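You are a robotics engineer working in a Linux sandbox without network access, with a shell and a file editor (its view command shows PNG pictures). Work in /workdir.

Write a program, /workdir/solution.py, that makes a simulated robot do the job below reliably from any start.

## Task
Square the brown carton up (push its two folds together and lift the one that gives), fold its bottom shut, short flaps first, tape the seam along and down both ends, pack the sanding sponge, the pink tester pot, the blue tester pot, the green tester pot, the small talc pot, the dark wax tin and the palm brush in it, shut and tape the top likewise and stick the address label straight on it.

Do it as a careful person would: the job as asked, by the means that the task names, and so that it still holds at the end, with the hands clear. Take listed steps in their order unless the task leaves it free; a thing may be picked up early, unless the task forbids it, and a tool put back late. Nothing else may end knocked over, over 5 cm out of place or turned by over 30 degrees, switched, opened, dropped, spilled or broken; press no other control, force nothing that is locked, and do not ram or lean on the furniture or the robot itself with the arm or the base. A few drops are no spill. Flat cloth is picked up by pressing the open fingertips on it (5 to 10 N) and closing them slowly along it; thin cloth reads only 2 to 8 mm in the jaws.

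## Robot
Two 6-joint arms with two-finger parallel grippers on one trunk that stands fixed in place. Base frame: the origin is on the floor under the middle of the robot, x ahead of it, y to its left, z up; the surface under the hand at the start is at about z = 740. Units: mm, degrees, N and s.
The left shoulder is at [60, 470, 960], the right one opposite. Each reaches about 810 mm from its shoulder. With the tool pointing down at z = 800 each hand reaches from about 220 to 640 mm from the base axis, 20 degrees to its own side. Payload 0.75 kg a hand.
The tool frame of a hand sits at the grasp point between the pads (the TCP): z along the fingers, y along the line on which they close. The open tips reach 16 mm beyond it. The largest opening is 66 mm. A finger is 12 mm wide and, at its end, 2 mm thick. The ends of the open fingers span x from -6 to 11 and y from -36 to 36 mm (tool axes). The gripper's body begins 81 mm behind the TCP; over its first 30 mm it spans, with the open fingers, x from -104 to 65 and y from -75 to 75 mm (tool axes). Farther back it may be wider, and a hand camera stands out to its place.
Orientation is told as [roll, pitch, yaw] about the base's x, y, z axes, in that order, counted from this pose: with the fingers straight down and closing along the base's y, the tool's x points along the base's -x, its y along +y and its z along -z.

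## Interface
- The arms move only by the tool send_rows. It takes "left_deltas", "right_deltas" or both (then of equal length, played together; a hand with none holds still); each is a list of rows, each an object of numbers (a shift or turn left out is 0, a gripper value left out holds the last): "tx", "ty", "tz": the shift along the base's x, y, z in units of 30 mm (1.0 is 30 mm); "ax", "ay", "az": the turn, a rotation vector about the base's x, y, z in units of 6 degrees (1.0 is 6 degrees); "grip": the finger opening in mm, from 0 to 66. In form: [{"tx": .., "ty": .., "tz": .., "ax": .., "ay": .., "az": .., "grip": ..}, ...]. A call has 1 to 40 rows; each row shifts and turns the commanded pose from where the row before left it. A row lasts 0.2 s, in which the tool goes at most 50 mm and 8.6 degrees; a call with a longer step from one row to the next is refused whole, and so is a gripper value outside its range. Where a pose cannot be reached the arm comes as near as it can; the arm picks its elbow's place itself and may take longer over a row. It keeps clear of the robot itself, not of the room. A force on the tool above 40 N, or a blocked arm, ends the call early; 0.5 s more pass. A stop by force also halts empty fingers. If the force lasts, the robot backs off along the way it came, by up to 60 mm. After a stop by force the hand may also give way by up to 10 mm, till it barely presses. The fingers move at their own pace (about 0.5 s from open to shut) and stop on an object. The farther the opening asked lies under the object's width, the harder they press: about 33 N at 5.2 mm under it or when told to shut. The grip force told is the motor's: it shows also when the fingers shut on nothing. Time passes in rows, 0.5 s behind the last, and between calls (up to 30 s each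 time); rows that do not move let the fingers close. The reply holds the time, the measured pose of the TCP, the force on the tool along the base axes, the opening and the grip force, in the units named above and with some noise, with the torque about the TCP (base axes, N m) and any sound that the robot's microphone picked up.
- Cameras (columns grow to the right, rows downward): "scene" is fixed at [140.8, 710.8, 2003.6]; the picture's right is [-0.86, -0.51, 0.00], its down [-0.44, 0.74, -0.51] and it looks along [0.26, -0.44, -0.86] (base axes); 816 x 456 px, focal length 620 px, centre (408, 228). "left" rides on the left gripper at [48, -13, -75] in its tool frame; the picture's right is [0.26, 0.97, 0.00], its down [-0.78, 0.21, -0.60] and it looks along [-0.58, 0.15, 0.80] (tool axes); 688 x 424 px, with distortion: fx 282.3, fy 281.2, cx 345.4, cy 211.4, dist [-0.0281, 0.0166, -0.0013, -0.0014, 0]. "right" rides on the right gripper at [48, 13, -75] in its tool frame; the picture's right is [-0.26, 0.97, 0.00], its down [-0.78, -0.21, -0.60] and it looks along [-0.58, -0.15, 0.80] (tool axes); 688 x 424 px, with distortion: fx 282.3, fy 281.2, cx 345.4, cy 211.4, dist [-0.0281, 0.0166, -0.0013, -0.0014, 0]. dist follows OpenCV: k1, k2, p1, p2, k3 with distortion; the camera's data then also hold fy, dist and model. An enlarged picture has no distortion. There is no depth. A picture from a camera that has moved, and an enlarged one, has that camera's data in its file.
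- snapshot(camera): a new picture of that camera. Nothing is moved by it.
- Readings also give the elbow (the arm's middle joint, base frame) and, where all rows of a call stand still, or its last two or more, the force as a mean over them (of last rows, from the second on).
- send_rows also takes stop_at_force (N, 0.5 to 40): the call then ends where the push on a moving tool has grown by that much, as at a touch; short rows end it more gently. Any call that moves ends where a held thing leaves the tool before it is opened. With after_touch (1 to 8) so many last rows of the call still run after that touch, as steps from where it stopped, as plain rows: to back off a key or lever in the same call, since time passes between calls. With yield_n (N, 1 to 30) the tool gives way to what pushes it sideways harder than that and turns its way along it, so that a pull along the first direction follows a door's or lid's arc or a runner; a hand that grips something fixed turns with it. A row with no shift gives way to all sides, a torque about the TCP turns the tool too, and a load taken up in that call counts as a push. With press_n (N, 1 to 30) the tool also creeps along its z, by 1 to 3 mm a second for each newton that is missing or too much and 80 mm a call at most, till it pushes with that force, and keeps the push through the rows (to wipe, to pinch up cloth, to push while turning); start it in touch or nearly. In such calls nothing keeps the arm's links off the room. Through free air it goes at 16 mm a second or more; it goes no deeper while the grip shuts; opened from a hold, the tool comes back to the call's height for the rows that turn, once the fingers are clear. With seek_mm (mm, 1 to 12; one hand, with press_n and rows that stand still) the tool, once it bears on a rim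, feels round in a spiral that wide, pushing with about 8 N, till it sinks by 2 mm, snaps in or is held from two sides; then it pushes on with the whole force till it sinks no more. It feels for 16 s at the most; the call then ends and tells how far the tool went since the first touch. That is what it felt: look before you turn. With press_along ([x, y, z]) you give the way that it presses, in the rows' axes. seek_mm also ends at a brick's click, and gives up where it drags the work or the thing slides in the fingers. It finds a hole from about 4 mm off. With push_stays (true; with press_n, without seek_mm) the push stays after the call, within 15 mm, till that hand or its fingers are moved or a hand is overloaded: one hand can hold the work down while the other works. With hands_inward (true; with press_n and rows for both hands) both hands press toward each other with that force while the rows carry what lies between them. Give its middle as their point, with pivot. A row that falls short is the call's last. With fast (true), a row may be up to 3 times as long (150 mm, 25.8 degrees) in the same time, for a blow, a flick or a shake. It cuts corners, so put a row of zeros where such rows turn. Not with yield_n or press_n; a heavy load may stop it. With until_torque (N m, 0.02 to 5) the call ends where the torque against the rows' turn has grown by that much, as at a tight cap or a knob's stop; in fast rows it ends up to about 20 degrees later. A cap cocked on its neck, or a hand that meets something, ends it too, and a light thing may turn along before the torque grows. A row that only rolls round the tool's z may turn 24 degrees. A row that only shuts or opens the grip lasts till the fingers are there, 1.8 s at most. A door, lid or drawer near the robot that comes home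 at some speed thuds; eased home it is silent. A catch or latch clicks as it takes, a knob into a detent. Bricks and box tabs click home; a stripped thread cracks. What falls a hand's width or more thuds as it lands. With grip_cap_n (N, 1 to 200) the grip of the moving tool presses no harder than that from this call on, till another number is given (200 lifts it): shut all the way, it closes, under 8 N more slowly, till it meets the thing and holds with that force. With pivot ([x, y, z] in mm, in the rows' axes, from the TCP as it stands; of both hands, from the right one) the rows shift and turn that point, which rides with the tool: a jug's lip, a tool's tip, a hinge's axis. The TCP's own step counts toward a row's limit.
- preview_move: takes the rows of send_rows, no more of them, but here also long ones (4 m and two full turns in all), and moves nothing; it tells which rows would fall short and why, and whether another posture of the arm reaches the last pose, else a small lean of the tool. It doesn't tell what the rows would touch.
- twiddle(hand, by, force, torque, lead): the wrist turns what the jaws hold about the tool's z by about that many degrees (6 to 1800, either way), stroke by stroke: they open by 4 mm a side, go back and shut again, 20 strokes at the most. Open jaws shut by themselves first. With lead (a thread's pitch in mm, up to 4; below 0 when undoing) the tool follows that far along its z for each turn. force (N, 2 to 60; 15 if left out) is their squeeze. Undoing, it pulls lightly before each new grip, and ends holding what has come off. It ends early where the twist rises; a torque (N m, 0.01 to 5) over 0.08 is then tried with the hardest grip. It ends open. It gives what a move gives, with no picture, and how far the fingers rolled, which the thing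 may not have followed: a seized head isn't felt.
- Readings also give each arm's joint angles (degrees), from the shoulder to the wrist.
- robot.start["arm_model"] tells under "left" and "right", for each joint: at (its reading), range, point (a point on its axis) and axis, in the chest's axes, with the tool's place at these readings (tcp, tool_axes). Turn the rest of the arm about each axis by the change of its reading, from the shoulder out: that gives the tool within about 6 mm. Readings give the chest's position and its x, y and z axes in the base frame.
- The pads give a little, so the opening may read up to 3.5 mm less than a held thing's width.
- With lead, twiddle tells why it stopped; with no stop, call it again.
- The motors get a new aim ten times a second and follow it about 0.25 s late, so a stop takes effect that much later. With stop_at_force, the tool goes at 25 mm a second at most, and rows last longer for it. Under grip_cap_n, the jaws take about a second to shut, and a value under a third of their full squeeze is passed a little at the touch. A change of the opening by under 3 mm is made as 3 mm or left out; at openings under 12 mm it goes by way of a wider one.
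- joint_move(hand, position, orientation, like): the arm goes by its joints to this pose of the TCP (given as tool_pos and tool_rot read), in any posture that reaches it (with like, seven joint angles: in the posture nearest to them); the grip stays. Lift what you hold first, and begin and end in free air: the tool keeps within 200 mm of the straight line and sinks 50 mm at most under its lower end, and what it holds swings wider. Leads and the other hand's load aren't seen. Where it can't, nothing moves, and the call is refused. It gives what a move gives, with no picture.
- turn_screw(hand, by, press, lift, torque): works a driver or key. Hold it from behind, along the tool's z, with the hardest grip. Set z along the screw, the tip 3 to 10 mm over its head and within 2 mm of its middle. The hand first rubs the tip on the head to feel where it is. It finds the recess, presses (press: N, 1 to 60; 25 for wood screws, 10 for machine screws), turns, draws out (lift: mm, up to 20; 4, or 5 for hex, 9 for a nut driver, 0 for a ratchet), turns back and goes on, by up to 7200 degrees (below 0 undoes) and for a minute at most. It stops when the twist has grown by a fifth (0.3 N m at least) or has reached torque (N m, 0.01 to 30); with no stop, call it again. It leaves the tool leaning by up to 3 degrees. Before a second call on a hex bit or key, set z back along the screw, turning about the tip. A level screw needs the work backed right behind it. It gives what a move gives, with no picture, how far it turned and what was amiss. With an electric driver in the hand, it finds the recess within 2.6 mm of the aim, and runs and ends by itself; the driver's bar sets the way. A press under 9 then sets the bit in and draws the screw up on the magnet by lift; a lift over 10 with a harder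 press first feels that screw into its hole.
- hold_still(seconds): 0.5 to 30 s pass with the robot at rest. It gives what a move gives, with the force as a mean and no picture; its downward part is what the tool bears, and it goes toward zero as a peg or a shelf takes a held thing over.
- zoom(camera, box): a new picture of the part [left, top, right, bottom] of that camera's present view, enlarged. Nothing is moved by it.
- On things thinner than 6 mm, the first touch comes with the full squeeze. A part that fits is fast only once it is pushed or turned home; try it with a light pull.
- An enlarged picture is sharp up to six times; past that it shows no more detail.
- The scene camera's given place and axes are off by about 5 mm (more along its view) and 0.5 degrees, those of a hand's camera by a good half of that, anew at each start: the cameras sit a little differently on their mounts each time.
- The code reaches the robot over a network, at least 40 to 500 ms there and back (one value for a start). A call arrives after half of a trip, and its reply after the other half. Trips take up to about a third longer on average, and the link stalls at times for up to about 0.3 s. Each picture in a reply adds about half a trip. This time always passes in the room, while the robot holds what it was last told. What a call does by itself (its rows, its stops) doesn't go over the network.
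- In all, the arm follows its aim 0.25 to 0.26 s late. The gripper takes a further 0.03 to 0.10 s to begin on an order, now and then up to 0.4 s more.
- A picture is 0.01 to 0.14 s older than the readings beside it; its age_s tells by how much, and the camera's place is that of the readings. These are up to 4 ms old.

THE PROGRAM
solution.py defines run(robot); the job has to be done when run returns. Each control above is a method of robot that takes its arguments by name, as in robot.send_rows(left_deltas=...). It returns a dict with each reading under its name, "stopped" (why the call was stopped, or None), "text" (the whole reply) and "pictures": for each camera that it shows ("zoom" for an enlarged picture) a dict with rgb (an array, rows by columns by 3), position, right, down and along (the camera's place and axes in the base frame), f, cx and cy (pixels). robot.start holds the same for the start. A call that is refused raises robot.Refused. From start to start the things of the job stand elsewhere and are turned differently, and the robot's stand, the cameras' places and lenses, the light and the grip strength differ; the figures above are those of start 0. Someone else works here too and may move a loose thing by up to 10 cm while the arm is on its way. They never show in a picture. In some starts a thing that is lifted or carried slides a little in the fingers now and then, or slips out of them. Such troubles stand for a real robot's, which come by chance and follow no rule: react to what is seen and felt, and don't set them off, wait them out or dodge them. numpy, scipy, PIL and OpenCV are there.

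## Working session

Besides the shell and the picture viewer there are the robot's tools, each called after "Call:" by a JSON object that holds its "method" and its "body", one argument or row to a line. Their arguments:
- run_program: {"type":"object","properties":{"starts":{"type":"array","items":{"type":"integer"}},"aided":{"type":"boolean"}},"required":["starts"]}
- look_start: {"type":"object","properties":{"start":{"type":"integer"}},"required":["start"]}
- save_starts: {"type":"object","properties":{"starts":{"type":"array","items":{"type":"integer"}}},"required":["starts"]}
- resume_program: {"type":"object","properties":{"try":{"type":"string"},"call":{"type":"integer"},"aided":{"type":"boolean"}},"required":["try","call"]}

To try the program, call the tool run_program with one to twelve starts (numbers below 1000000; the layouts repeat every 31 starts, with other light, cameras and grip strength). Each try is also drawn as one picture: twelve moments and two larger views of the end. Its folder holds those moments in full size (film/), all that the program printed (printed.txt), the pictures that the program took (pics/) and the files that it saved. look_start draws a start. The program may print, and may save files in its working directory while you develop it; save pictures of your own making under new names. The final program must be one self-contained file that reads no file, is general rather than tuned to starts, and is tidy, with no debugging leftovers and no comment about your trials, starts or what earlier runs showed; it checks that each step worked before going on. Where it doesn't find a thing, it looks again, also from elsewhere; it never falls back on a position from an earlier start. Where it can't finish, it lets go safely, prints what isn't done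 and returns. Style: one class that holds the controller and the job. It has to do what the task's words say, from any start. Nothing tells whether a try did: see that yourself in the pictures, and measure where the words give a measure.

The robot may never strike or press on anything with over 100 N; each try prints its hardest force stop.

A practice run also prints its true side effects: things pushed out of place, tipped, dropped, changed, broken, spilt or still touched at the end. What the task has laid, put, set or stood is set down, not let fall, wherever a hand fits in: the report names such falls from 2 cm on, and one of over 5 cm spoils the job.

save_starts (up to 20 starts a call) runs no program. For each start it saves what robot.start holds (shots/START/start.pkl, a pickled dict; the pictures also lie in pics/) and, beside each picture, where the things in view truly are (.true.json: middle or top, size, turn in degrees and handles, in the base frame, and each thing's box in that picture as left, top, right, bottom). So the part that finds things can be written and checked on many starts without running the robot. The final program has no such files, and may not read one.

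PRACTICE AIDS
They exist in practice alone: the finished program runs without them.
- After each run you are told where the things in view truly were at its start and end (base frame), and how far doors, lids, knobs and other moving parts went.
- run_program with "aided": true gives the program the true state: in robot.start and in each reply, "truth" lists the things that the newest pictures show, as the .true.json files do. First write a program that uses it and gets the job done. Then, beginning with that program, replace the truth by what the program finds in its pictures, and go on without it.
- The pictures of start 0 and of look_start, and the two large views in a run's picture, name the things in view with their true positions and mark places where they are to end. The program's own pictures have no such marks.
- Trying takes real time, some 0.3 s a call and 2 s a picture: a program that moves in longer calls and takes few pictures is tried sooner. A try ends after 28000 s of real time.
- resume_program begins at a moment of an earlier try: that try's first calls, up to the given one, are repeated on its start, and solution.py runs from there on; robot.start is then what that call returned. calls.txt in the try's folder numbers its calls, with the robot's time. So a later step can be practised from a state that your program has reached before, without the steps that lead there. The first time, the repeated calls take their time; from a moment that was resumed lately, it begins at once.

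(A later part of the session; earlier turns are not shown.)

```bash
cd /workdir; cat src/q_tape.py
```

```text
    # ---- Taping ----

    def on_gun(self, roller, frame):
        """The right hand's pose that puts the gun it holds there."""
        return roller + frame @ self.gun_hold[0], frame @ self.gun_hold[1]

    def hold_gun(self, hold):
        self.gun_hold = place, frame = hold
        self.lever["right"] = -frame.T @ place
        self.load["right"] = (GUN_WEIGHT[0], frame.T @ (GUN_WEIGHT[1] - place))
        self.carried["right"] = [gun_balls(hold)]

    def grasp_gun(self, hold):
        """Closes the right hand on the lying gun's handle."""
        def over(back, up):
            frame = about_z(self.gun.yaw)
            return {"right": (self.gun.place + frame @ (hold[0] + [-back, 0, up]), frame @ hold[1])}

        self.swing(over(25, 125), {"right": 46})
        seen = fit_gun([self.view("right"), self.view("scene", self.blocks["roll"][0], 200)], self.blocks["roll"][0], self.gun.yaw)
        self.dev_found('tape gun', seen)
        if seen.score > 0.18 and norm(seen.place - self.gun.place) < 20:
            self.note_gun(seen)
        else:
            self.find_gun(self.blocks["roll"][0])
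            self.swing(over(25, 125), {"right": 46})
        self.move(over(12, 62), step=15)
        self.settle("right")
        self.move(over(12, 25), over(3, 8), step=10)
        self.settle("right")
        self.move(over(0, 1), step=4)
        self.grip(right=0)
        self.dev_rep('gun', 'right')
        if not 10 < self.gap("right") < (26 if hold is GUN_HOLD else 36):
            raise Mishap("the hand has missed the gun's handle")

    def slide_gun(self, place, yaw):
        """Slides the lying gun to another place, with the hand upright."""
        self.grasp_gun(GUN_SLIDE)
        pose = (place + about_z(yaw) @ GUN_SLIDE[0] + EZ, about_z(yaw) @ GUN_SLIDE[1])
        self.move({"right": shifted(self.planned("right"), 3 * EZ)}, {"right": shifted(pose, 3 * EZ)}, step=8)
        self.settle("right")
        self.move({"right": pose}, step=4)
        self.grip(right=46)
        self.note_gun(Found(place, yaw, self.gun.score))
        self.shift(right=120 * EZ - 15 * EX)

    def lay_gun_ready(self):
        """Slides a gun that has gone astray, or lies too near to the robot's body, to where the hand can take it aslant."""
        place, yaw, _ = self.gun_home
        place = place + max(GUN_NEAREST + 10 - place[0], 0) * EX
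        if self.gun.place[0] < GUN_NEAREST or norm(self.gun.place - place) > 30 or abs(wrap(self.gun.yaw - yaw)) > 10:
            self.slide_gun(place, yaw)

    def put_gun_back(self):
        self.find_gun(self.blocks["roll"][0])
        if norm(self.gun.place - self.gun_home.place) > 20 or abs(wrap(self.gun.yaw - self.gun_home.yaw)) > 12:
            self.slide_gun(*self.gun_home[:2])

    def take_gun(self):
        """Takes the gun by its handle, as near to the roll as the fingers go."""
        self.grasp_gun(GUN_HOLD)
        self.gun_rest, self.set_down = self.planned("right"), self.return_gun
        self.hold_gun(GUN_HOLD)
        del self.blocks["roll"], self.blocks["gun"]
        self.move({"right": shifted(self.gun_rest, 30 * EZ)}, {"right": shifted(self.gun_rest, 150 * EZ - 30 * EY)}, step=15)

    def return_gun(self):
        """Lays the gun down where it was taken or, if it has slipped out, sees where it has got to."""
        if self.gap("right") < 8:
            self.unburden()
            return self.find_gun(self.blocks["roll"][0])
        self.swing({"right": shifted(self.gun_rest, 150 * EZ - 30 * EY)})
        self.move({"right": shifted(self.gun_rest, 35 * EZ)})
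        self.settle("right")
        self.move({"right": shifted(self.gun_rest, 2 * EZ)}, step=4)
        self.unburden()
        self.move({"right": self.planned("right")}, rest=2)
        self.grip(right=46)
        self.shift(12, right=25 * EZ - 14 * EX)
        self.shift(right=125 * EZ - 10 * EX)

    def gauge_gun(self):
        """Measures how the gun sits in the hand."""
        (tip, tool), (place, frame) = self.pose("right"), self.gun_hold
        views = [self.view(hand) for hand in HANDS] + [self.view("scene", tip, 200)]

        def hold(p):
            return place + p[:3], turn(p[3:]) @ frame

        def stage(p):
            body = tool @ hold(p)[1].T
            return [Sight(view, gun_solids(tip - body @ hold(p)[0], body), brownness) for view in views]

        values, shares = fit(stage, np.zeros(6), [3, 1, 3, 1.5, 6, 1.5], (14, 10, 6, 3, 3))
        self.dev_gauge(views, values, shares)
        self.hold_gun(hold(values))
        self.dev_gun('gauged')

    def tape(self):
        """Runs the gun up the far end, along the seam and down the near end; tells whether the strip is whole."""
        top, (u, v) = self.carton.rim + 3.5 * EZ, level_axes(self.carton.yaw)
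        wall, depth = CORNER[0] + ROLLER, 52.0

        def at(along, up, lean, inward=0.0, down=0.0, aside=0.0):
            roller = top + along * u + (aside + 0.3 * down) * v + up * EZ
            return {"right": (*self.on_gun(roller, gun_axes(-u, lean)), inward * u - down * EZ)}

        def height():
            tip, tool = self.pose("right")
            return (tip + tool @ self.lever["right"] - top)[2]

        self.swing(at(wall + 36, 20, 14, aside=-60))
        self.move(at(wall + 28, -40, 10))
        self.settle("right")
        self.gauge_gun()
        self.move(at(wall + 15, -depth, 6), step=6)
        self.settle("right")
        self.move(at(wall, -depth, 4), at(wall, -depth, 4, -7), step=5, rest=2)
        face = wall - self.bear("right", 16)
        landing = (wall + face) / 2 - 27
        self.dev_gun('press')
        self.move(at(face, -36, 4, -7), step=5)
        self.sounds.clear()
        self.move(at(face, -12, 4, -7), at(face, 0, 4, -5), at(face, 12, 4, -2), at(face - 3, 24, 4), at(landing, 27, 4), step=5)
        self.settle("right")
        caught = "rip" in self.sounds
        self.dev_gun('above')
        self.move(at(landing, 18, 4, 0, 2), at(landing - 2, ROLLER, 4, -1, 8), step=4, rest=1)
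        self.dev_gun('landed')
        self.move(at(landing - 10, ROLLER, 5, -1, 16), at(50, ROLLER, 10, -1, 16), step=8, rest=2)
        self.dev_gun('50')
        steady = (top + 60 * v + 10 * u, tilted(-u, v, 20, 35, 1))
        top = top + np.clip(height() - ROLLER + 4, 0, 12) * EZ
        self.move({"left": self.planned("left")})
        self.shift(left=25 * EZ)
        self.move({"left": shifted(steady, 20 * EZ - 30 * u)}, grips={"left": 0})
        self.move({"left": shifted(steady, 20 * EZ)}, {"left": steady}, {"left": (*steady, -22 * EZ)}, step=6, rest=2)
        self.move(at(0, ROLLER, 20, -1, 13), at(-95, ROLLER, 48, -1, 12), step=8, rest=2)
        self.dev_gun('-95')
        self.move(at(-115, ROLLER, 51, -1, 13), step=5)
        self.dev_gun('-115')
        self.move(at(-130, ROLLER, 52, 0, 13), step=4)
        self.dev_gun('-130')
        self.move(at(-wall - 10, ROLLER, 53, 0, 13), step=4, rest=1)
        self.dev_gun('past')
        self.move(at(-wall - 8, -12, 60), step=4)
        self.settle("right", tries=1)
        self.dev_gun('ready')
        self.move(at(-wall, -12, 60, 6), step=4, rest=1)
        self.dev_gun('push')
        face = self.bear("right", 18) - wall
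        self.dev_gun('below')
        self.move(at(face, -34, 58, 6), step=5, rest=1)
        self.dev_gun('-34')
        whole = caught and "snap" not in self.sounds and self.sounds.count("rip") >= 5
        self.move(at(face, -depth, 54, 7), step=5, rest=2)
        depth += np.clip(height() + depth + 2, 0, 12)
        self.move(at(face, -depth, 54, 7), step=5, rest=1)
        face += self.bear("right", 10)
        self.dev_gun('down')
        self.move(*(at(face - out, -depth, lean, 4) for out, lean in ((0, 48), (3, 38), (8, 28))), step=5, rest=2)
        self.move(at(-wall - 35, -depth + 10, 38), step=8)
        self.move(at(-wall - 35, 45, 25), step=12)
        whole = whole and self.sounds[-1] == "snap"
        self.dev_gun('off')
        self.move({"left": self.planned("left")})
        self.shift(left=90 * EZ + 120 * EY)
        self.move(at(-60, 60, 10, aside=-60), step=15)
        return whole

    def seal(self):
        """Shuts the long flaps and tapes them."""
        if min(self.carton.folds[:2]) < 55:
            self.tuck_short_flaps()
        self.lay_gun_ready()
        self.shut_long_flaps()
        self.take_gun()
        whole = self.tape()
        self.return_gun()
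        self.dev_log('taped', whole, self.sounds)
        views = self.find_carton(*({"folds": np.array([90, 90, *longs], float)} for longs in ((50, 50), (50, 90), (90, 50))))
        self.dev_log('tape seen', tape_seen(views, self.carton))
        if not whole or min(self.carton.folds[2:]) < 70 or np.any(tape_seen(views, self.carton) < 0.04):
            raise Mishap("the tape has not taken")
```

```bash
cd /workdir; cat src/m_motion.py
```

```text
class Mishap(Exception):
    """A step did not come off."""


class Blocked(Mishap):
    """The robot would not go where it was sent."""


class CartonPacker:
    """Controller and job."""

    def __init__(self, robot):
        self.robot = robot
        self.reading = robot.start
        self.errors = {"scene": np.zeros(6), "left": np.zeros(12), "right": np.zeros(12)}
        self.gains = {camera: np.ones(3) for camera in self.errors}
        self.way = {hand: np.zeros(6) for hand in HANDS}
        self.load = {hand: None for hand in HANDS}
        self.lever = {hand: np.zeros(3) for hand in HANDS}
        self.carried = {hand: [] for hand in HANDS}
        self.blocks = {"deck": DECK, "goods": upright_block(500 * EX, 0, 600, 900, 800), "back": upright_block(900 * EX, 0, 380, 900, 1030)}
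        self.force = {hand: np.zeros(3) for hand in HANDS}
        self.goal, self.aim, self.sounds, self.doubts = {}, {}, [], []
        self.carton = self.gun = self.label = self.leaflet = self.bench = None
        self.gun_home = self.gun_rest = self.set_down = None
        self.goods, self.gun_hold = {}, GUN_HOLD
        for hand in HANDS:
            self.adopt(hand)
        self.overview = self.shot_in(robot.start, "scene")

    # ---- Readings and motion ----

    def read_angles(self, hand, reply):
        reading = reply if hand + "_tool_pos" in reply else self.reading
        tool = Rotation.from_euler("xyz", reading[hand + "_tool_rot"], degrees=True).as_matrix() @ DOWN
        tip = np.array(reading[hand + "_tool_pos"]) + tool[:, 2] * TIP
        told = np.delete(np.array(reading[hand + "_joint angles"], float), 2)
        exact = inverse(hand, (tip, tool), told)
        return exact if np.abs(exact - told).max() < 0.3 else told

    def angles(self, hand):
        return self.read_angles(hand, self.reading) + self.errors[hand][6:]

    def pose(self, hand):
        return forward(hand, self.angles(hand))

    def planned(self, hand):
        return forward(hand, self.goal[hand])

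    def gap(self, hand):
        return self.reading[hand + "_finger_gap"]

    def command(self, hand):
        """The pose to ask for so that the soft arm comes to rest at its goal, pushing as wanted."""
        q = self.goal[hand]
        tip, tool = forward(hand, q)
        torque = joint_torques(hand, q, self.force[hand], tip + tool @ self.lever[hand])
        if self.load[hand] is not None:
            weight, place = self.load[hand]
            torque += joint_torques(hand, q, EZ * weight, tip + tool @ place)
        asked = q - self.errors[hand][6:] + SAG + PLAY * self.way[hand] + np.degrees(torque / STIFFNESS)
        return forward(hand, np.clip(asked, LOWEST + 1.5, HIGHEST - 1.5))

    def adopt(self, hand):
        """Takes the place where the arm stands as its goal."""
        self.goal[hand] = self.angles(hand)
        self.aim[hand] = forward(hand, self.read_angles(hand, self.reading)) if self.reading.get("stopped") else self.command(hand)
        self.force[hand] = np.zeros(3)

    def send(self, rows, grips=None, **options):
        """Plays rows (six numbers each) for one hand or both; tells whether they ran through."""
        count = len(next(iter(rows.values())))
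        for first in range(0, count, 40):
            deltas = {}
            for hand, own in rows.items():
                part = [dict(zip(("tx", "ty", "tz", "ax", "ay", "az"), map(float, row))) for row in own[first:first + 40]]
                if grips and hand in grips and first == 0:
                    part[0]["grip"] = float(grips[hand])
                deltas[hand + "_deltas"] = part
            self.reading = self.robot.send_rows(**deltas, **options)
            for line in self.reading["text"].splitlines():
                if line.startswith("heard:"):
                    self.sounds += line[6:].replace(",", " ").split()
            if self.reading["stopped"] or "out of reach" in self.reading["text"]:
                for hand in rows:
                    self.adopt(hand)
                return False
        return True

    def follow(self, steps, grips=None, rest=0, patience=1, exact=False, **options):
        """Leads the arms through steps, each {hand: (joint angles, force)}.

        After a bump it goes on more slowly, as often as it has patience. Unless it is to be exact, it leaves out steps that it can't reach.
        """
        bumps = 0
        for _ in range(5):
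            if self.send(self.rows_for(steps, rest, 1 + bumps), grips, **options) or "stop_at_force" in options:
                return
            if self.load["right"] is not None and self.gap("right") < 8:
                raise Mishap("the gun has slipped out of the hand")
            stop, gaps = self.reading["stopped"], [max(np.abs(q - self.goal[hand]).max() for hand, (q, _) in step.items()) for step in steps]
            if not stop and gaps[-1] < 6:
                return
            if not stop and exact:
                break
            bumps += bool(stop) and "left the tool" not in stop
            if bumps > patience:
                raise Mishap(stop)
            steps = steps[min(np.argmin(gaps) + (0 if stop else 2), len(steps) - 1):]
        raise Blocked("an arm cannot get there")

    def rows_for(self, steps, rest, slowness):
        hands = [hand for hand in HANDS if hand in steps[0]]
        rows = {hand: [] for hand in hands}
        for step in steps:
            new = {}
            for hand in hands:
                q, self.force[hand] = step[hand]
                self.way[hand] = np.clip(self.way[hand] + (q - self.goal[hand]) / 0.3, -1, 1)
                self.goal[hand] = q
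                aim = self.command(hand)
                new[hand], self.aim[hand] = row_between(self.aim[hand], aim), aim
            parts = int(slowness**2 * max(max(norm(row[:3]) / 1.6, norm(row[3:]) / 1.4) for row in new.values())) + slowness
            for hand in hands:
                rows[hand] += [new[hand] / parts] * parts
        return {hand: own + [np.zeros(6)] * rest for hand, own in rows.items()}

    def move(self, *ways, step=25.0, grips=None, rest=0, **options):
        """Moves in straight lines through ways, each {hand: (tip, axes[, force to push with])}."""
        hands = [hand for hand in HANDS if any(hand in way for way in ways)]
        here = {hand: (*self.planned(hand), self.force[hand]) for hand in hands}
        q = {hand: self.goal[hand] for hand in hands}
        steps = []
        for way in ways:
            there = {hand: (*way[hand], np.zeros(3))[:3] if hand in way else here[hand] for hand in hands}
            count = max(max(norm(there[hand][0] - here[hand][0]) / step, norm(there[hand][2] - here[hand][2]) / min(step / 2, 4),
                            norm(turn_vector(there[hand][1] @ here[hand][1].T)) / min(7.0, 2 + step / 5)) for hand in hands)
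            count = int(count) + 1
            for k in range(1, count + 1):
                steps.append({})
                for hand in hands:
                    pose = between(here[hand], there[hand], k / count)
                    q[hand] = inverse(hand, pose, q[hand])
                    steps[-1][hand] = (q[hand], pose[2])
            here = there
        self.follow(steps, grips, rest, **options)

    def shift(self, step=25.0, **by):
        self.move({hand: shifted(self.planned(hand), vector) for hand, vector in by.items()}, step=step)

    def settle(self, *hands, tries=2, within=2.0):
        """Takes out what free arms still miss their goals by."""
        for _ in range(tries):
            step = {}
            for hand in hands:
                (tip, tool), (wanted_tip, wanted_tool), aim = self.pose(hand), self.planned(hand), self.aim[hand]
                if norm(tip - wanted_tip) > within or norm(turn_vector(tool @ wanted_tool.T)) > 1.0:
                    self.aim[hand] = (aim[0] + tip - wanted_tip, tool @ wanted_tool.T @ aim[1])
                    self.way[hand] = np.clip(self.way[hand] + (self.goal[hand] - self.angles(hand)) / 0.3, -1, 1)
                    step[hand] = (self.goal[hand], self.force[hand])
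            if not step or not self.send(self.rows_for([step], 0, 1)):
                return

    def touch_down(self, way):
        """Lets the hands sink from just over these poses till they rest on the bench, which is then taken for their height."""
        self.move(*[shifted_way(way, 5 * EZ)] * 7, step=10, press_n=2, press_along=[0, 0, -1])
        for hand, pose in way.items():
            self.goal[hand], self.force[hand] = inverse(hand, pose, self.goal[hand]), -4 * EZ
            self.aim[hand] = self.command(hand)

    def bear(self, hand, most):
        """Follows up a push, by so much at the most, till it meets something; tells how far that was."""
        direction, gone = unit(self.force[hand]), 0.0
        for _ in range(4):
            given = min((self.pose(hand)[0] - self.planned(hand)[0]) @ direction, most - gone)
            if given < 3:
                break
            self.move({hand: (*shifted(self.planned(hand), direction * given), self.force[hand])}, step=4, rest=1)
            gone += given
        return gone

    def grip(self, cap=200, **openings):
        self.send({hand: [np.zeros(6)] * 3 for hand in openings}, openings, grip_cap_n=cap)

    def glide(self, *targets, grips=None):
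        """Takes the arms straight through their joints' space to each of these sets of angles."""
        here, steps = {hand: self.goal[hand] for hand in targets[0]}, []
        for there in targets:
            count = int(max(np.abs(there[hand] - here[hand]).max() for hand in there) / 7.5) + 1
            steps += [{hand: (here[hand] + (there[hand] - here[hand]) * k / count, np.zeros(3)) for hand in there}
                      for k in range(1, count + 1)]
            here = there
        self.follow(steps, grips, rest=1, exact=True)

    def clearances(self, angles):
        """How far the arms, at these angles, keep from each other and from each of the things around."""
        balls = {hand: arm_balls(hand, angles.get(hand, self.goal[hand]), self.carried[hand]) for hand in HANDS}
        (left, left_radii), (right, right_radii) = balls.values()
        centres, radii = (np.concatenate([balls[hand][k] for hand in angles]) for k in (0, 1))
        return {"arm": (np.linalg.norm(left[:, None] - right, axis=2) - left_radii[:, None] - right_radii).min(),
                **{name: (block_distance(centres, block) - radii).min() for name, block in self.blocks.items()}}

    def clearance(self, angles, *unheeded):
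        return min(distance for name, distance in self.clearances(angles).items() if name not in unheeded)

    def ease(self, hand, poses, posture=0, unheeded=("goods",)):
        """How well an arm takes these poses: the least of its joints' margins and its clearance."""
        q = postures(hand, poses[0])[posture]
        least = np.inf
        for pose in poses:
            q = inverse(hand, pose, q)
            least = min(least, margin(q) + 10, 1.5 * (q[2] - 32), self.clearance({hand: q}, *unheeded))
        return least

    def swing(self, poses, grips=None, posture=0):
        """Takes the hands through free air to poses, by a detour if need be."""
        start = {hand: self.goal[hand] for hand in poses}
        end = {hand: postures(hand, pose)[posture] for hand, pose in poses.items()}

        def aside(angles, lift, pull):
            moved = {}
            for hand, q in angles.items():
                tip, tool = forward(hand, q)
                home = unit(at_height(SHOULDER[hand] + 200 * EX - tip, 0) + EY * SIDE[OTHER[hand]])
                moved[hand] = np.clip(inverse(hand, (tip + lift * EZ + pull * home, tool), q), LOWEST + 6, HIGHEST - 6)
            return moved

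        def distances(angles):
            return np.array(list(self.clearances(angles).values()))

        def room(route):
            return min((distances({hand: a[hand] + (b[hand] - a[hand]) * share for hand in a}) - wanted).min()
                       for a, b in zip([start] + route, route) for share in np.linspace(0.1, 1, 10))

        wanted = np.minimum(20.0, np.minimum(distances(start), distances(end)) - 3)
        routes = [[end]] + [[aside(start, lift, pull), aside(end, lift, pull), end]
                            for lift, pull in ((50, 0), (50, 70), (110, 40), (20, 150), (110, 140), (180, 100), (180, 220))]
        route = next((route for route in routes if room(route) >= 0), None) or max(routes, key=room)
        self.dev_route(room(route), route, start, wanted)
        try:
            self.glide(*route, grips=grips)
        except Blocked:
            self.leave_way_to_robot(end)

    def hover_to_dab(self, point):
        way = dab(point + 60 * EZ)
        self.swing(way, {"left": 0}, posture=int(abs(postures("left", way["left"])[0][3]) > 90))

    def leave_way_to_robot(self, angles):
        """Has the robot find its own way to these joint angles, for one arm after the other."""
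        for hand in list(angles) * 2:
            if hand in angles:
                self.goal[hand], before = angles[hand], self.goal[hand]
                tip, tool = aim = self.command(hand)
                try:
                    self.reading = self.robot.joint_move(
                        hand=hand, position=(tip - TIP * tool[:, 2]).tolist(), like=np.insert(angles[hand], 2, 0).tolist(),
                        orientation=Rotation.from_matrix(tool @ DOWN).as_euler("xyz", degrees=True).tolist())
                except self.robot.Refused:
                    self.goal[hand] = before
                    continue
                self.aim[hand] = aim
                if self.reading["stopped"] or np.abs(self.angles(hand) - angles.pop(hand)).max() > 15:
                    self.adopt(hand)
                    raise Blocked("an arm has not got there")
        if angles:
            raise Blocked("there is no way there")
```

```bash
cd /workdir; cat src/a_geometry.py src/b_poses.py
```

```text
"""Squares up a flat carton, tapes its bottom, packs it, tapes its top and labels it.

Units are mm, degrees and N, in the base frame. A hand's pose is (fingertip position, axes).
The carton's frame lies in its middle: u along the seam, v across it, w from bottom to top.
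"""
from collections import namedtuple
from contextlib import suppress
from functools import partial
from itertools import permutations, product

import cv2
import numpy as np
from scipy.spatial.transform import Rotation

EX, EY, EZ = np.eye(3)
HANDS = ("left", "right")
SIDE = {"left": -1.0, "right": 1.0}
OTHER = {"left": "right", "right": "left"}
DOWN = np.diag([-1.0, 1.0, -1.0])
TABLE = 740.0

# The arms: sizes, joint ranges, and how the soft joints sag, stick and give (degrees, N m/rad).
SHOULDER = {"left": np.array([60.0, 470.0, 960.0]), "right": np.array([60.0, -470.0, 960.0])}
UPPER_ARM, FOREARM, HAND, TIP, CRANK = 305.9, 300.0, 216.0, 16.0, 11.25
LOWEST = np.array([-175.0, -104.0, 20.0, -175.0, -105.0, -175.0])
HIGHEST = np.array([175.0, 70.0, 178.0, 175.0, 126.0, 175.0])
SAG = np.array([0.0, -0.9, -0.55, 0.0, 0.13, 0.05])
PLAY = np.array([0.11, 0.66, 0.44, 0.2, 0.24, 0.26])
STIFFNESS = np.array([80.0, 235.0, 280.0, 60.0, 200.0, 40.0])


def cos_sin(degrees):
    return np.cos(np.radians(degrees)), np.sin(np.radians(degrees))


def norm(vector):
    return float(np.linalg.norm(vector))


def unit(vector):
    return np.asarray(vector, float) / norm(vector)


def wrap(degrees, period=360.0):
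    return (degrees + period / 2) % period - period / 2


def turn(vector):
    """The rotation with this rotation vector (degrees)."""
    return cv2.Rodrigues(np.radians(np.asarray(vector, float)))[0]


def turn_vector(rotation):
    return np.degrees(Rotation.from_matrix(rotation).as_rotvec())


def about_y(degrees):
    c, s = cos_sin(degrees)
    return np.array([[c, 0, s], [0, 1, 0], [-s, 0, c]])


def about_z(degrees):
    c, s = cos_sin(degrees)
    return np.array([[c, -s, 0], [s, c, 0], [0, 0, 1]])


def heading(degrees):
    return np.array([*cos_sin(degrees), 0.0])


def bearing(vector):
    return float(np.degrees(np.arctan2(vector[1], vector[0])))


def at_height(point, z):
    return np.array([point[0], point[1], z], float)


def axes(z, x):
    """Axes whose z is given and whose x is as near to the given one as can be."""
    z = unit(z)
    x = unit(x - z * (x @ z))
    return np.column_stack([x, np.cross(z, x), z])


def leaning(toward, degrees):
    """Fingers that point down and, by so many degrees, toward a level direction."""
    c, s = cos_sin(degrees)
    return -EZ * c + toward * s


def shifted(pose, by):
    return (pose[0] + by, *pose[1:])


def shifted_way(way, by):
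    return {hand: shifted(pose, by) for hand, pose in way.items()}


def backed(pose, distance):
    return shifted(pose, -pose[1][:, 2] * distance)


def chain(hand, q):
    """Fingertip, tool axes, elbow, wrist and the six joint axes at the angles q."""
    s = SIDE[hand]
    base = about_z(s * q[0])
    elbow = SHOULDER[hand] + base @ about_y(q[1] + CRANK)[:, 2] * UPPER_ARM
    forearm = base @ about_y(q[1] + q[2])
    wrist = elbow + forearm[:, 2] * FOREARM
    rolled = forearm @ about_z(s * q[3])
    tool = rolled @ about_y(q[4]) @ about_z(s * q[5])
    joints = np.array([s * EZ, base[:, 1], base[:, 1], s * forearm[:, 2], rolled[:, 1], s * tool[:, 2]])
    return wrist + tool[:, 2] * HAND, tool, elbow, wrist, joints


def forward(hand, q):
    return chain(hand, q)[:2]


def joint_torques(hand, q, force, point=None):
    """What the joints bear (N m) when the tool pushes with this force at its tip or at a point."""
    tip, _, elbow, wrist, joints = chain(hand, q)
    levers = (tip if point is None else point) - np.array([SHOULDER[hand]] * 2 + [elbow] + [wrist] * 3)
    return np.sum(joints * np.cross(levers, force), axis=1) / 1000


def postures(hand, pose):
    """The two sets of joint angles for a pose; out of reach, those of the stretched arm."""
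    s = SIDE[hand]
    wrist = pose[0] - pose[1][:, 2] * HAND - SHOULDER[hand]
    swivel = bearing(wrist)
    bend = np.arccos(np.clip((wrist @ wrist - UPPER_ARM**2 - FOREARM**2) / (2 * UPPER_ARM * FOREARM), -1, 0.995))
    lift = np.arctan2(norm(wrist[:2]), wrist[2]) - np.arctan2(FOREARM * np.sin(bend), UPPER_ARM + FOREARM * np.cos(bend))
    lift, bend = np.degrees(lift), np.degrees(bend)
    rest = (about_z(swivel) @ about_y(lift + bend)).T @ pose[1]
    pitch = np.degrees(np.arccos(np.clip(rest[2, 2], -1, 1)))
    roll, spin = bearing(rest[:, 2]), bearing([-rest[2, 0], rest[2, 1]])
    arm = [s * swivel, lift - CRANK, bend + CRANK]
    return [np.array(arm + [s * roll, pitch, s * spin]),
            np.array(arm + [wrap(s * roll + 180), -pitch, wrap(s * spin + 180)])]


def inverse(hand, pose, near):
    """The joint angles for a pose that lie nearest to the given ones."""
    both = postures(hand, pose)
    for q in both:
        q[[3, 5]] = near[[3, 5]] + wrap(q[[3, 5]] - near[[3, 5]])
    return min(both, key=lambda q: np.abs(q - near).sum())


def margin(q):
    """Degrees to the nearest end of a joint's range."""
    return float(np.minimum(q - LOWEST, HIGHEST - q).min())


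def reach(hand, pose):
    return max(margin(q) for q in postures(hand, pose))


def between(a, b, share):
    """The pose (with its force) part of the way from a to b."""
    return (a[0] + (b[0] - a[0]) * share, turn(turn_vector(b[1] @ a[1].T) * share) @ a[1], a[2] + (b[2] - a[2]) * share)


def margin_along(hand, q, poses):
    """The least margin on the straight way through poses, begun at the angles q."""
    least = margin(q)
    for a, b in zip(poses, poses[1:]):
        for share in (0.25, 0.5, 0.75, 1.0):
            q = inverse(hand, between((*a[:2], 0.0), (*b[:2], 0.0), share), q)
            least = min(least, margin(q))
    return least


def row_between(a, b):
    """The row that takes the command from one fingertip pose to another."""
    shift = ((b[0] - b[1][:, 2] * TIP) - (a[0] - a[1][:, 2] * TIP)) / 30
    spin = turn_vector(b[1] @ a[1].T) / 6
    return np.concatenate([shift, spin])



# The carton: half its length and width, its flaps, and the height of its rim bottom up and upright.
HALF_LENGTH, HALF_WIDTH, HALF_HEIGHT, FLAP = 120.0, 85.0, 55.5, 85.0
LYING, INVERTED, UPRIGHT = TABLE, 936.5, 854.5
CORNER = np.array([HALF_LENGTH + 3, HALF_WIDTH + 3])

# Balls that cover a hand (x, y, z from the fingertip, radius), and the robot's deck as a block.
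HAND_BALLS = np.array([(0, -33, -6, 6), (0, 33, -6, 6), (0, -38, -40, 13), (0, 38, -40, 13), (0, -40, -75, 20), (0, 40, -75, 20),
                       (0, -55, -112, 22), (0, 55, -112, 22), (0, 0, -115, 28), (52, 0, -100, 24), (-72, 0, -138, 32),
                       (0, 0, -165, 45), (0, 0, -216, 45)], float)
DECK = (np.array([-135.0, 0.0, 593.0]), np.eye(3), np.array([300.0, 800.0, 300.0]))


def arm_balls(hand, q, carried=()):
    """Centres and radii of balls that cover forearm, hand and what it carries."""
    tip, tool, elbow, wrist, _ = chain(hand, q)
    balls = np.vstack([HAND_BALLS, *carried])
    forearm = [wrist + (elbow - wrist) * share for share in (0.2, 0.4, 0.6, 0.8, 1.0)]
    return np.vstack([tip + balls[:, :3] @ tool.T, forearm]), np.concatenate([balls[:, 3], [40.0] * 5])


def block_distance(points, block):
    centre, frame, half = block
    beyond = np.abs((points - centre) @ frame) - half
    return np.linalg.norm(np.maximum(beyond, 0), axis=1) + np.minimum(beyond.max(axis=1), 0)


def level_axes(yaw):
    return heading(yaw), heading(yaw + 90)


def tilted(along, across, lean_along, lean_across, camera):
    """Axes of a hand whose jaws close across, with its body leant along and across by so many degrees."""
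    upright = axes(leaning(-along, lean_along), camera * along)
    return turn(np.cross(EZ, across) * lean_across) @ upright


def reaching(hand, tip, lean):
    """Axes of a hand whose body leans toward its shoulder, with its camera toward the robot."""
    return axes(leaning(unit(at_height(tip - SHOULDER[hand], 0)), lean), -EX)


def stand_grip(centre, yaw, tipped, tilt=32.0, splay=0.0, back=0.0, depth=36.0):
    """Both hands on the short flaps that face the robot, the lying carton being tipped up so far."""
    u, v = level_axes(yaw)
    body = turn(-u * tipped)
    fingers = leaning(v, 90 - tilt)
    poses = {}
    for hand in HANDS:
        flap = about_z(SIDE[hand] * splay)
        tip = SIDE[hand] * 122 * u - 52 * v + 5 * EZ + flap @ (-(FLAP - depth) * v - fingers * back)
        poses[hand] = (centre + body @ tip, body @ flap @ axes(fingers, -EZ))
    return poses


def short_flap_grip(rim, yaw, hand, fold, lean, radius=50.0):
    """A hand that holds the short flap on its side from above, folded inward so far."""
    u, v = level_axes(yaw)
    flap = turn(-v * SIDE[hand] * fold)
    hinge = rim + SIDE[hand] * HALF_LENGTH * u - 3.5 * EZ
    return hinge + flap @ (EZ * radius + SIDE[hand] * 2 * u), flap @ axes(leaning(-v, lean), -v)


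def on_flap(hinge, inward, fold, radius, off=5.0):
    """The point so far off the outer face of a flap."""
    c, s = cos_sin(fold)
    return hinge + inward * (radius * s - off * c) + EZ * (radius * c + off * s)


def flap_force(inward, fold, radius):
    """The push that folds a long flap so far."""
    c, s = cos_sin(fold)
    return (inward * c - EZ * s) * (100 + 7.5 * fold) / radius


def by_finger(point, frame, outward, opening=66.0):
    """The pose at which the fingertip that lies toward outward is at the point."""
    across = frame[:, 1] * np.sign(frame[:, 1] @ outward)
    return point - across * opening / 2, frame


def corner_pinch(middle, turned, roll, tilt, force=0.0, off=0.0):
    """Both hands with two opposite corners between their open fingers, on a line through the middle that is turned so far."""
    line = heading(turned)
    poses = {}
    for hand in HANDS:
        inward = -SIDE[hand] * line
        frame = turn(np.cross(EZ, inward) * tilt) @ turn(line * roll) @ axes(inward, EZ)
        poses[hand] = (middle - inward * (norm(CORNER) - 22 + off), frame, inward * force)
    return poses


def gun_axes(travel, lean):
    """The tape gun on its roller, with its handle leant so far toward where it travels."""
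    c, s = cos_sin(lean)
    return np.column_stack([-EZ * c - travel * s, -travel * c + EZ * s, np.cross(EZ, travel)])


# The tape gun's frame lies in its roller: x away from the handle, y toward the roll, z up as it lies.
GUN_HOLD = (np.array([-176.0, 33.0, -28.0]), axes(np.array([np.sin(0.7), 0, -np.cos(0.7)]), EX))
GUN_SLIDE = (np.array([-202.0, 33.0, -20.0]), axes(leaning(EX, 8), -EX))
GUN_NEAREST = 546.0
GUN_WEIGHT = (4.0, np.array([-120.0, 50.0, 0.0]))
GUN_BALLS = np.array([(0, 0, 0, 28), (-50, 25, 0, 35), (-107, 60, 0, 62), (-220, 33, 0, 18), (-285, 33, 0, 18)], float)
GUN_ROLL, GUN_HANDLE = np.array([-107.5, 60.0, 0.0]), np.array([-230.4, 32.0, -4.0])
ROLLER, ROLLER_HEIGHT = 12.5, 771.0


def gun_balls(hold):
    """Balls that cover the gun, as seen from the fingertips that hold it."""
    return np.column_stack([(GUN_BALLS[:, :3] - hold[0]) @ hold[1], GUN_BALLS[:, 3]])


def viewing(hand, eye, target, side):
    """The pose at which a hand's camera, on the given side of the hand, sees the target above the fingers."""
    sight = np.array([-0.30, -0.07 * SIDE[hand], 1.0])
    frame = axes(target - eye, side) @ axes(sight, EX).T
    return eye - frame @ np.array([48.0, 13.0 * SIDE[hand], -75.0 - TIP]), frame


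# The goods: width and the height of the widest rim, colour, and how each goes in.
# The tall ones stay in the middle, clear of the short flaps' arcs.
# place and entry are (u, v); camera is the hand camera's bearing from u; the hand leans toward it and tilts toward the middle.
Good = namedtuple("Good", "width height hue strength banded place entry camera lean tilt")
GOODS = {"sanding sponge": Good(50.0, 25.0, None, 0, True, (87, -34), (66, -32), 90, 12, 27),
         "pink tester pot": Good(44.0, 44.0, 22, 0.2, True, (20, -55), (20, -38), 180, 15, 20),
         "blue tester pot": Good(44.0, 44.0, -127, 0.2, True, (20, 55), (20, 38), 180, 15, 20),
         "green tester pot": Good(44.0, 44.0, 111, 0.11, True, (20, 0), (-26, 0), 180, 12, 0),
         "small talc pot": Good(52.0, 44.0, -14, 0.09, True, (-21, -30), (-30, -30), 180, 6, 12),
         "dark wax tin": Good(54.0, 26.0, 45, 0.3, True, (85, 50), (80, 44), 0, -29, 24),
         "palm brush": Good(38.0, 35.0, 59, 0.35, False, (-19, 31), (-32, 31), 180, 6, 12)}
FLOOR, BITE, SPONGE_OFFSET = 747.0, 19.0, 24.0
LABEL_HALF, LABEL_HEIGHT = 57.0, 815.0


def label_grip(nip, yaw, pitch, slant):
    """The right hand with one finger over and one under a label that points along yaw and so far down; it comes in at a slant."""
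    return nip, axes(leaning(heading(yaw), 90 - pitch), heading(yaw - 90)) @ about_y(slant)


def dab(tip, force=0.0):
    """The left hand's shut fingertips pressing down on a point."""
    return {"left": (tip, reaching("left", tip, 42), -force * EZ)}


def upright_block(middle, yaw, half_length, half_width, top):
    return at_height(middle, TABLE), about_z(yaw), np.array([half_length, half_width, top - TABLE])


def block_round(solids, frame):
    corners = np.vstack(solids) @ frame
    return frame @ (corners.min(axis=0) + corners.max(axis=0)) / 2, frame, np.ptp(corners, axis=0) / 2
```

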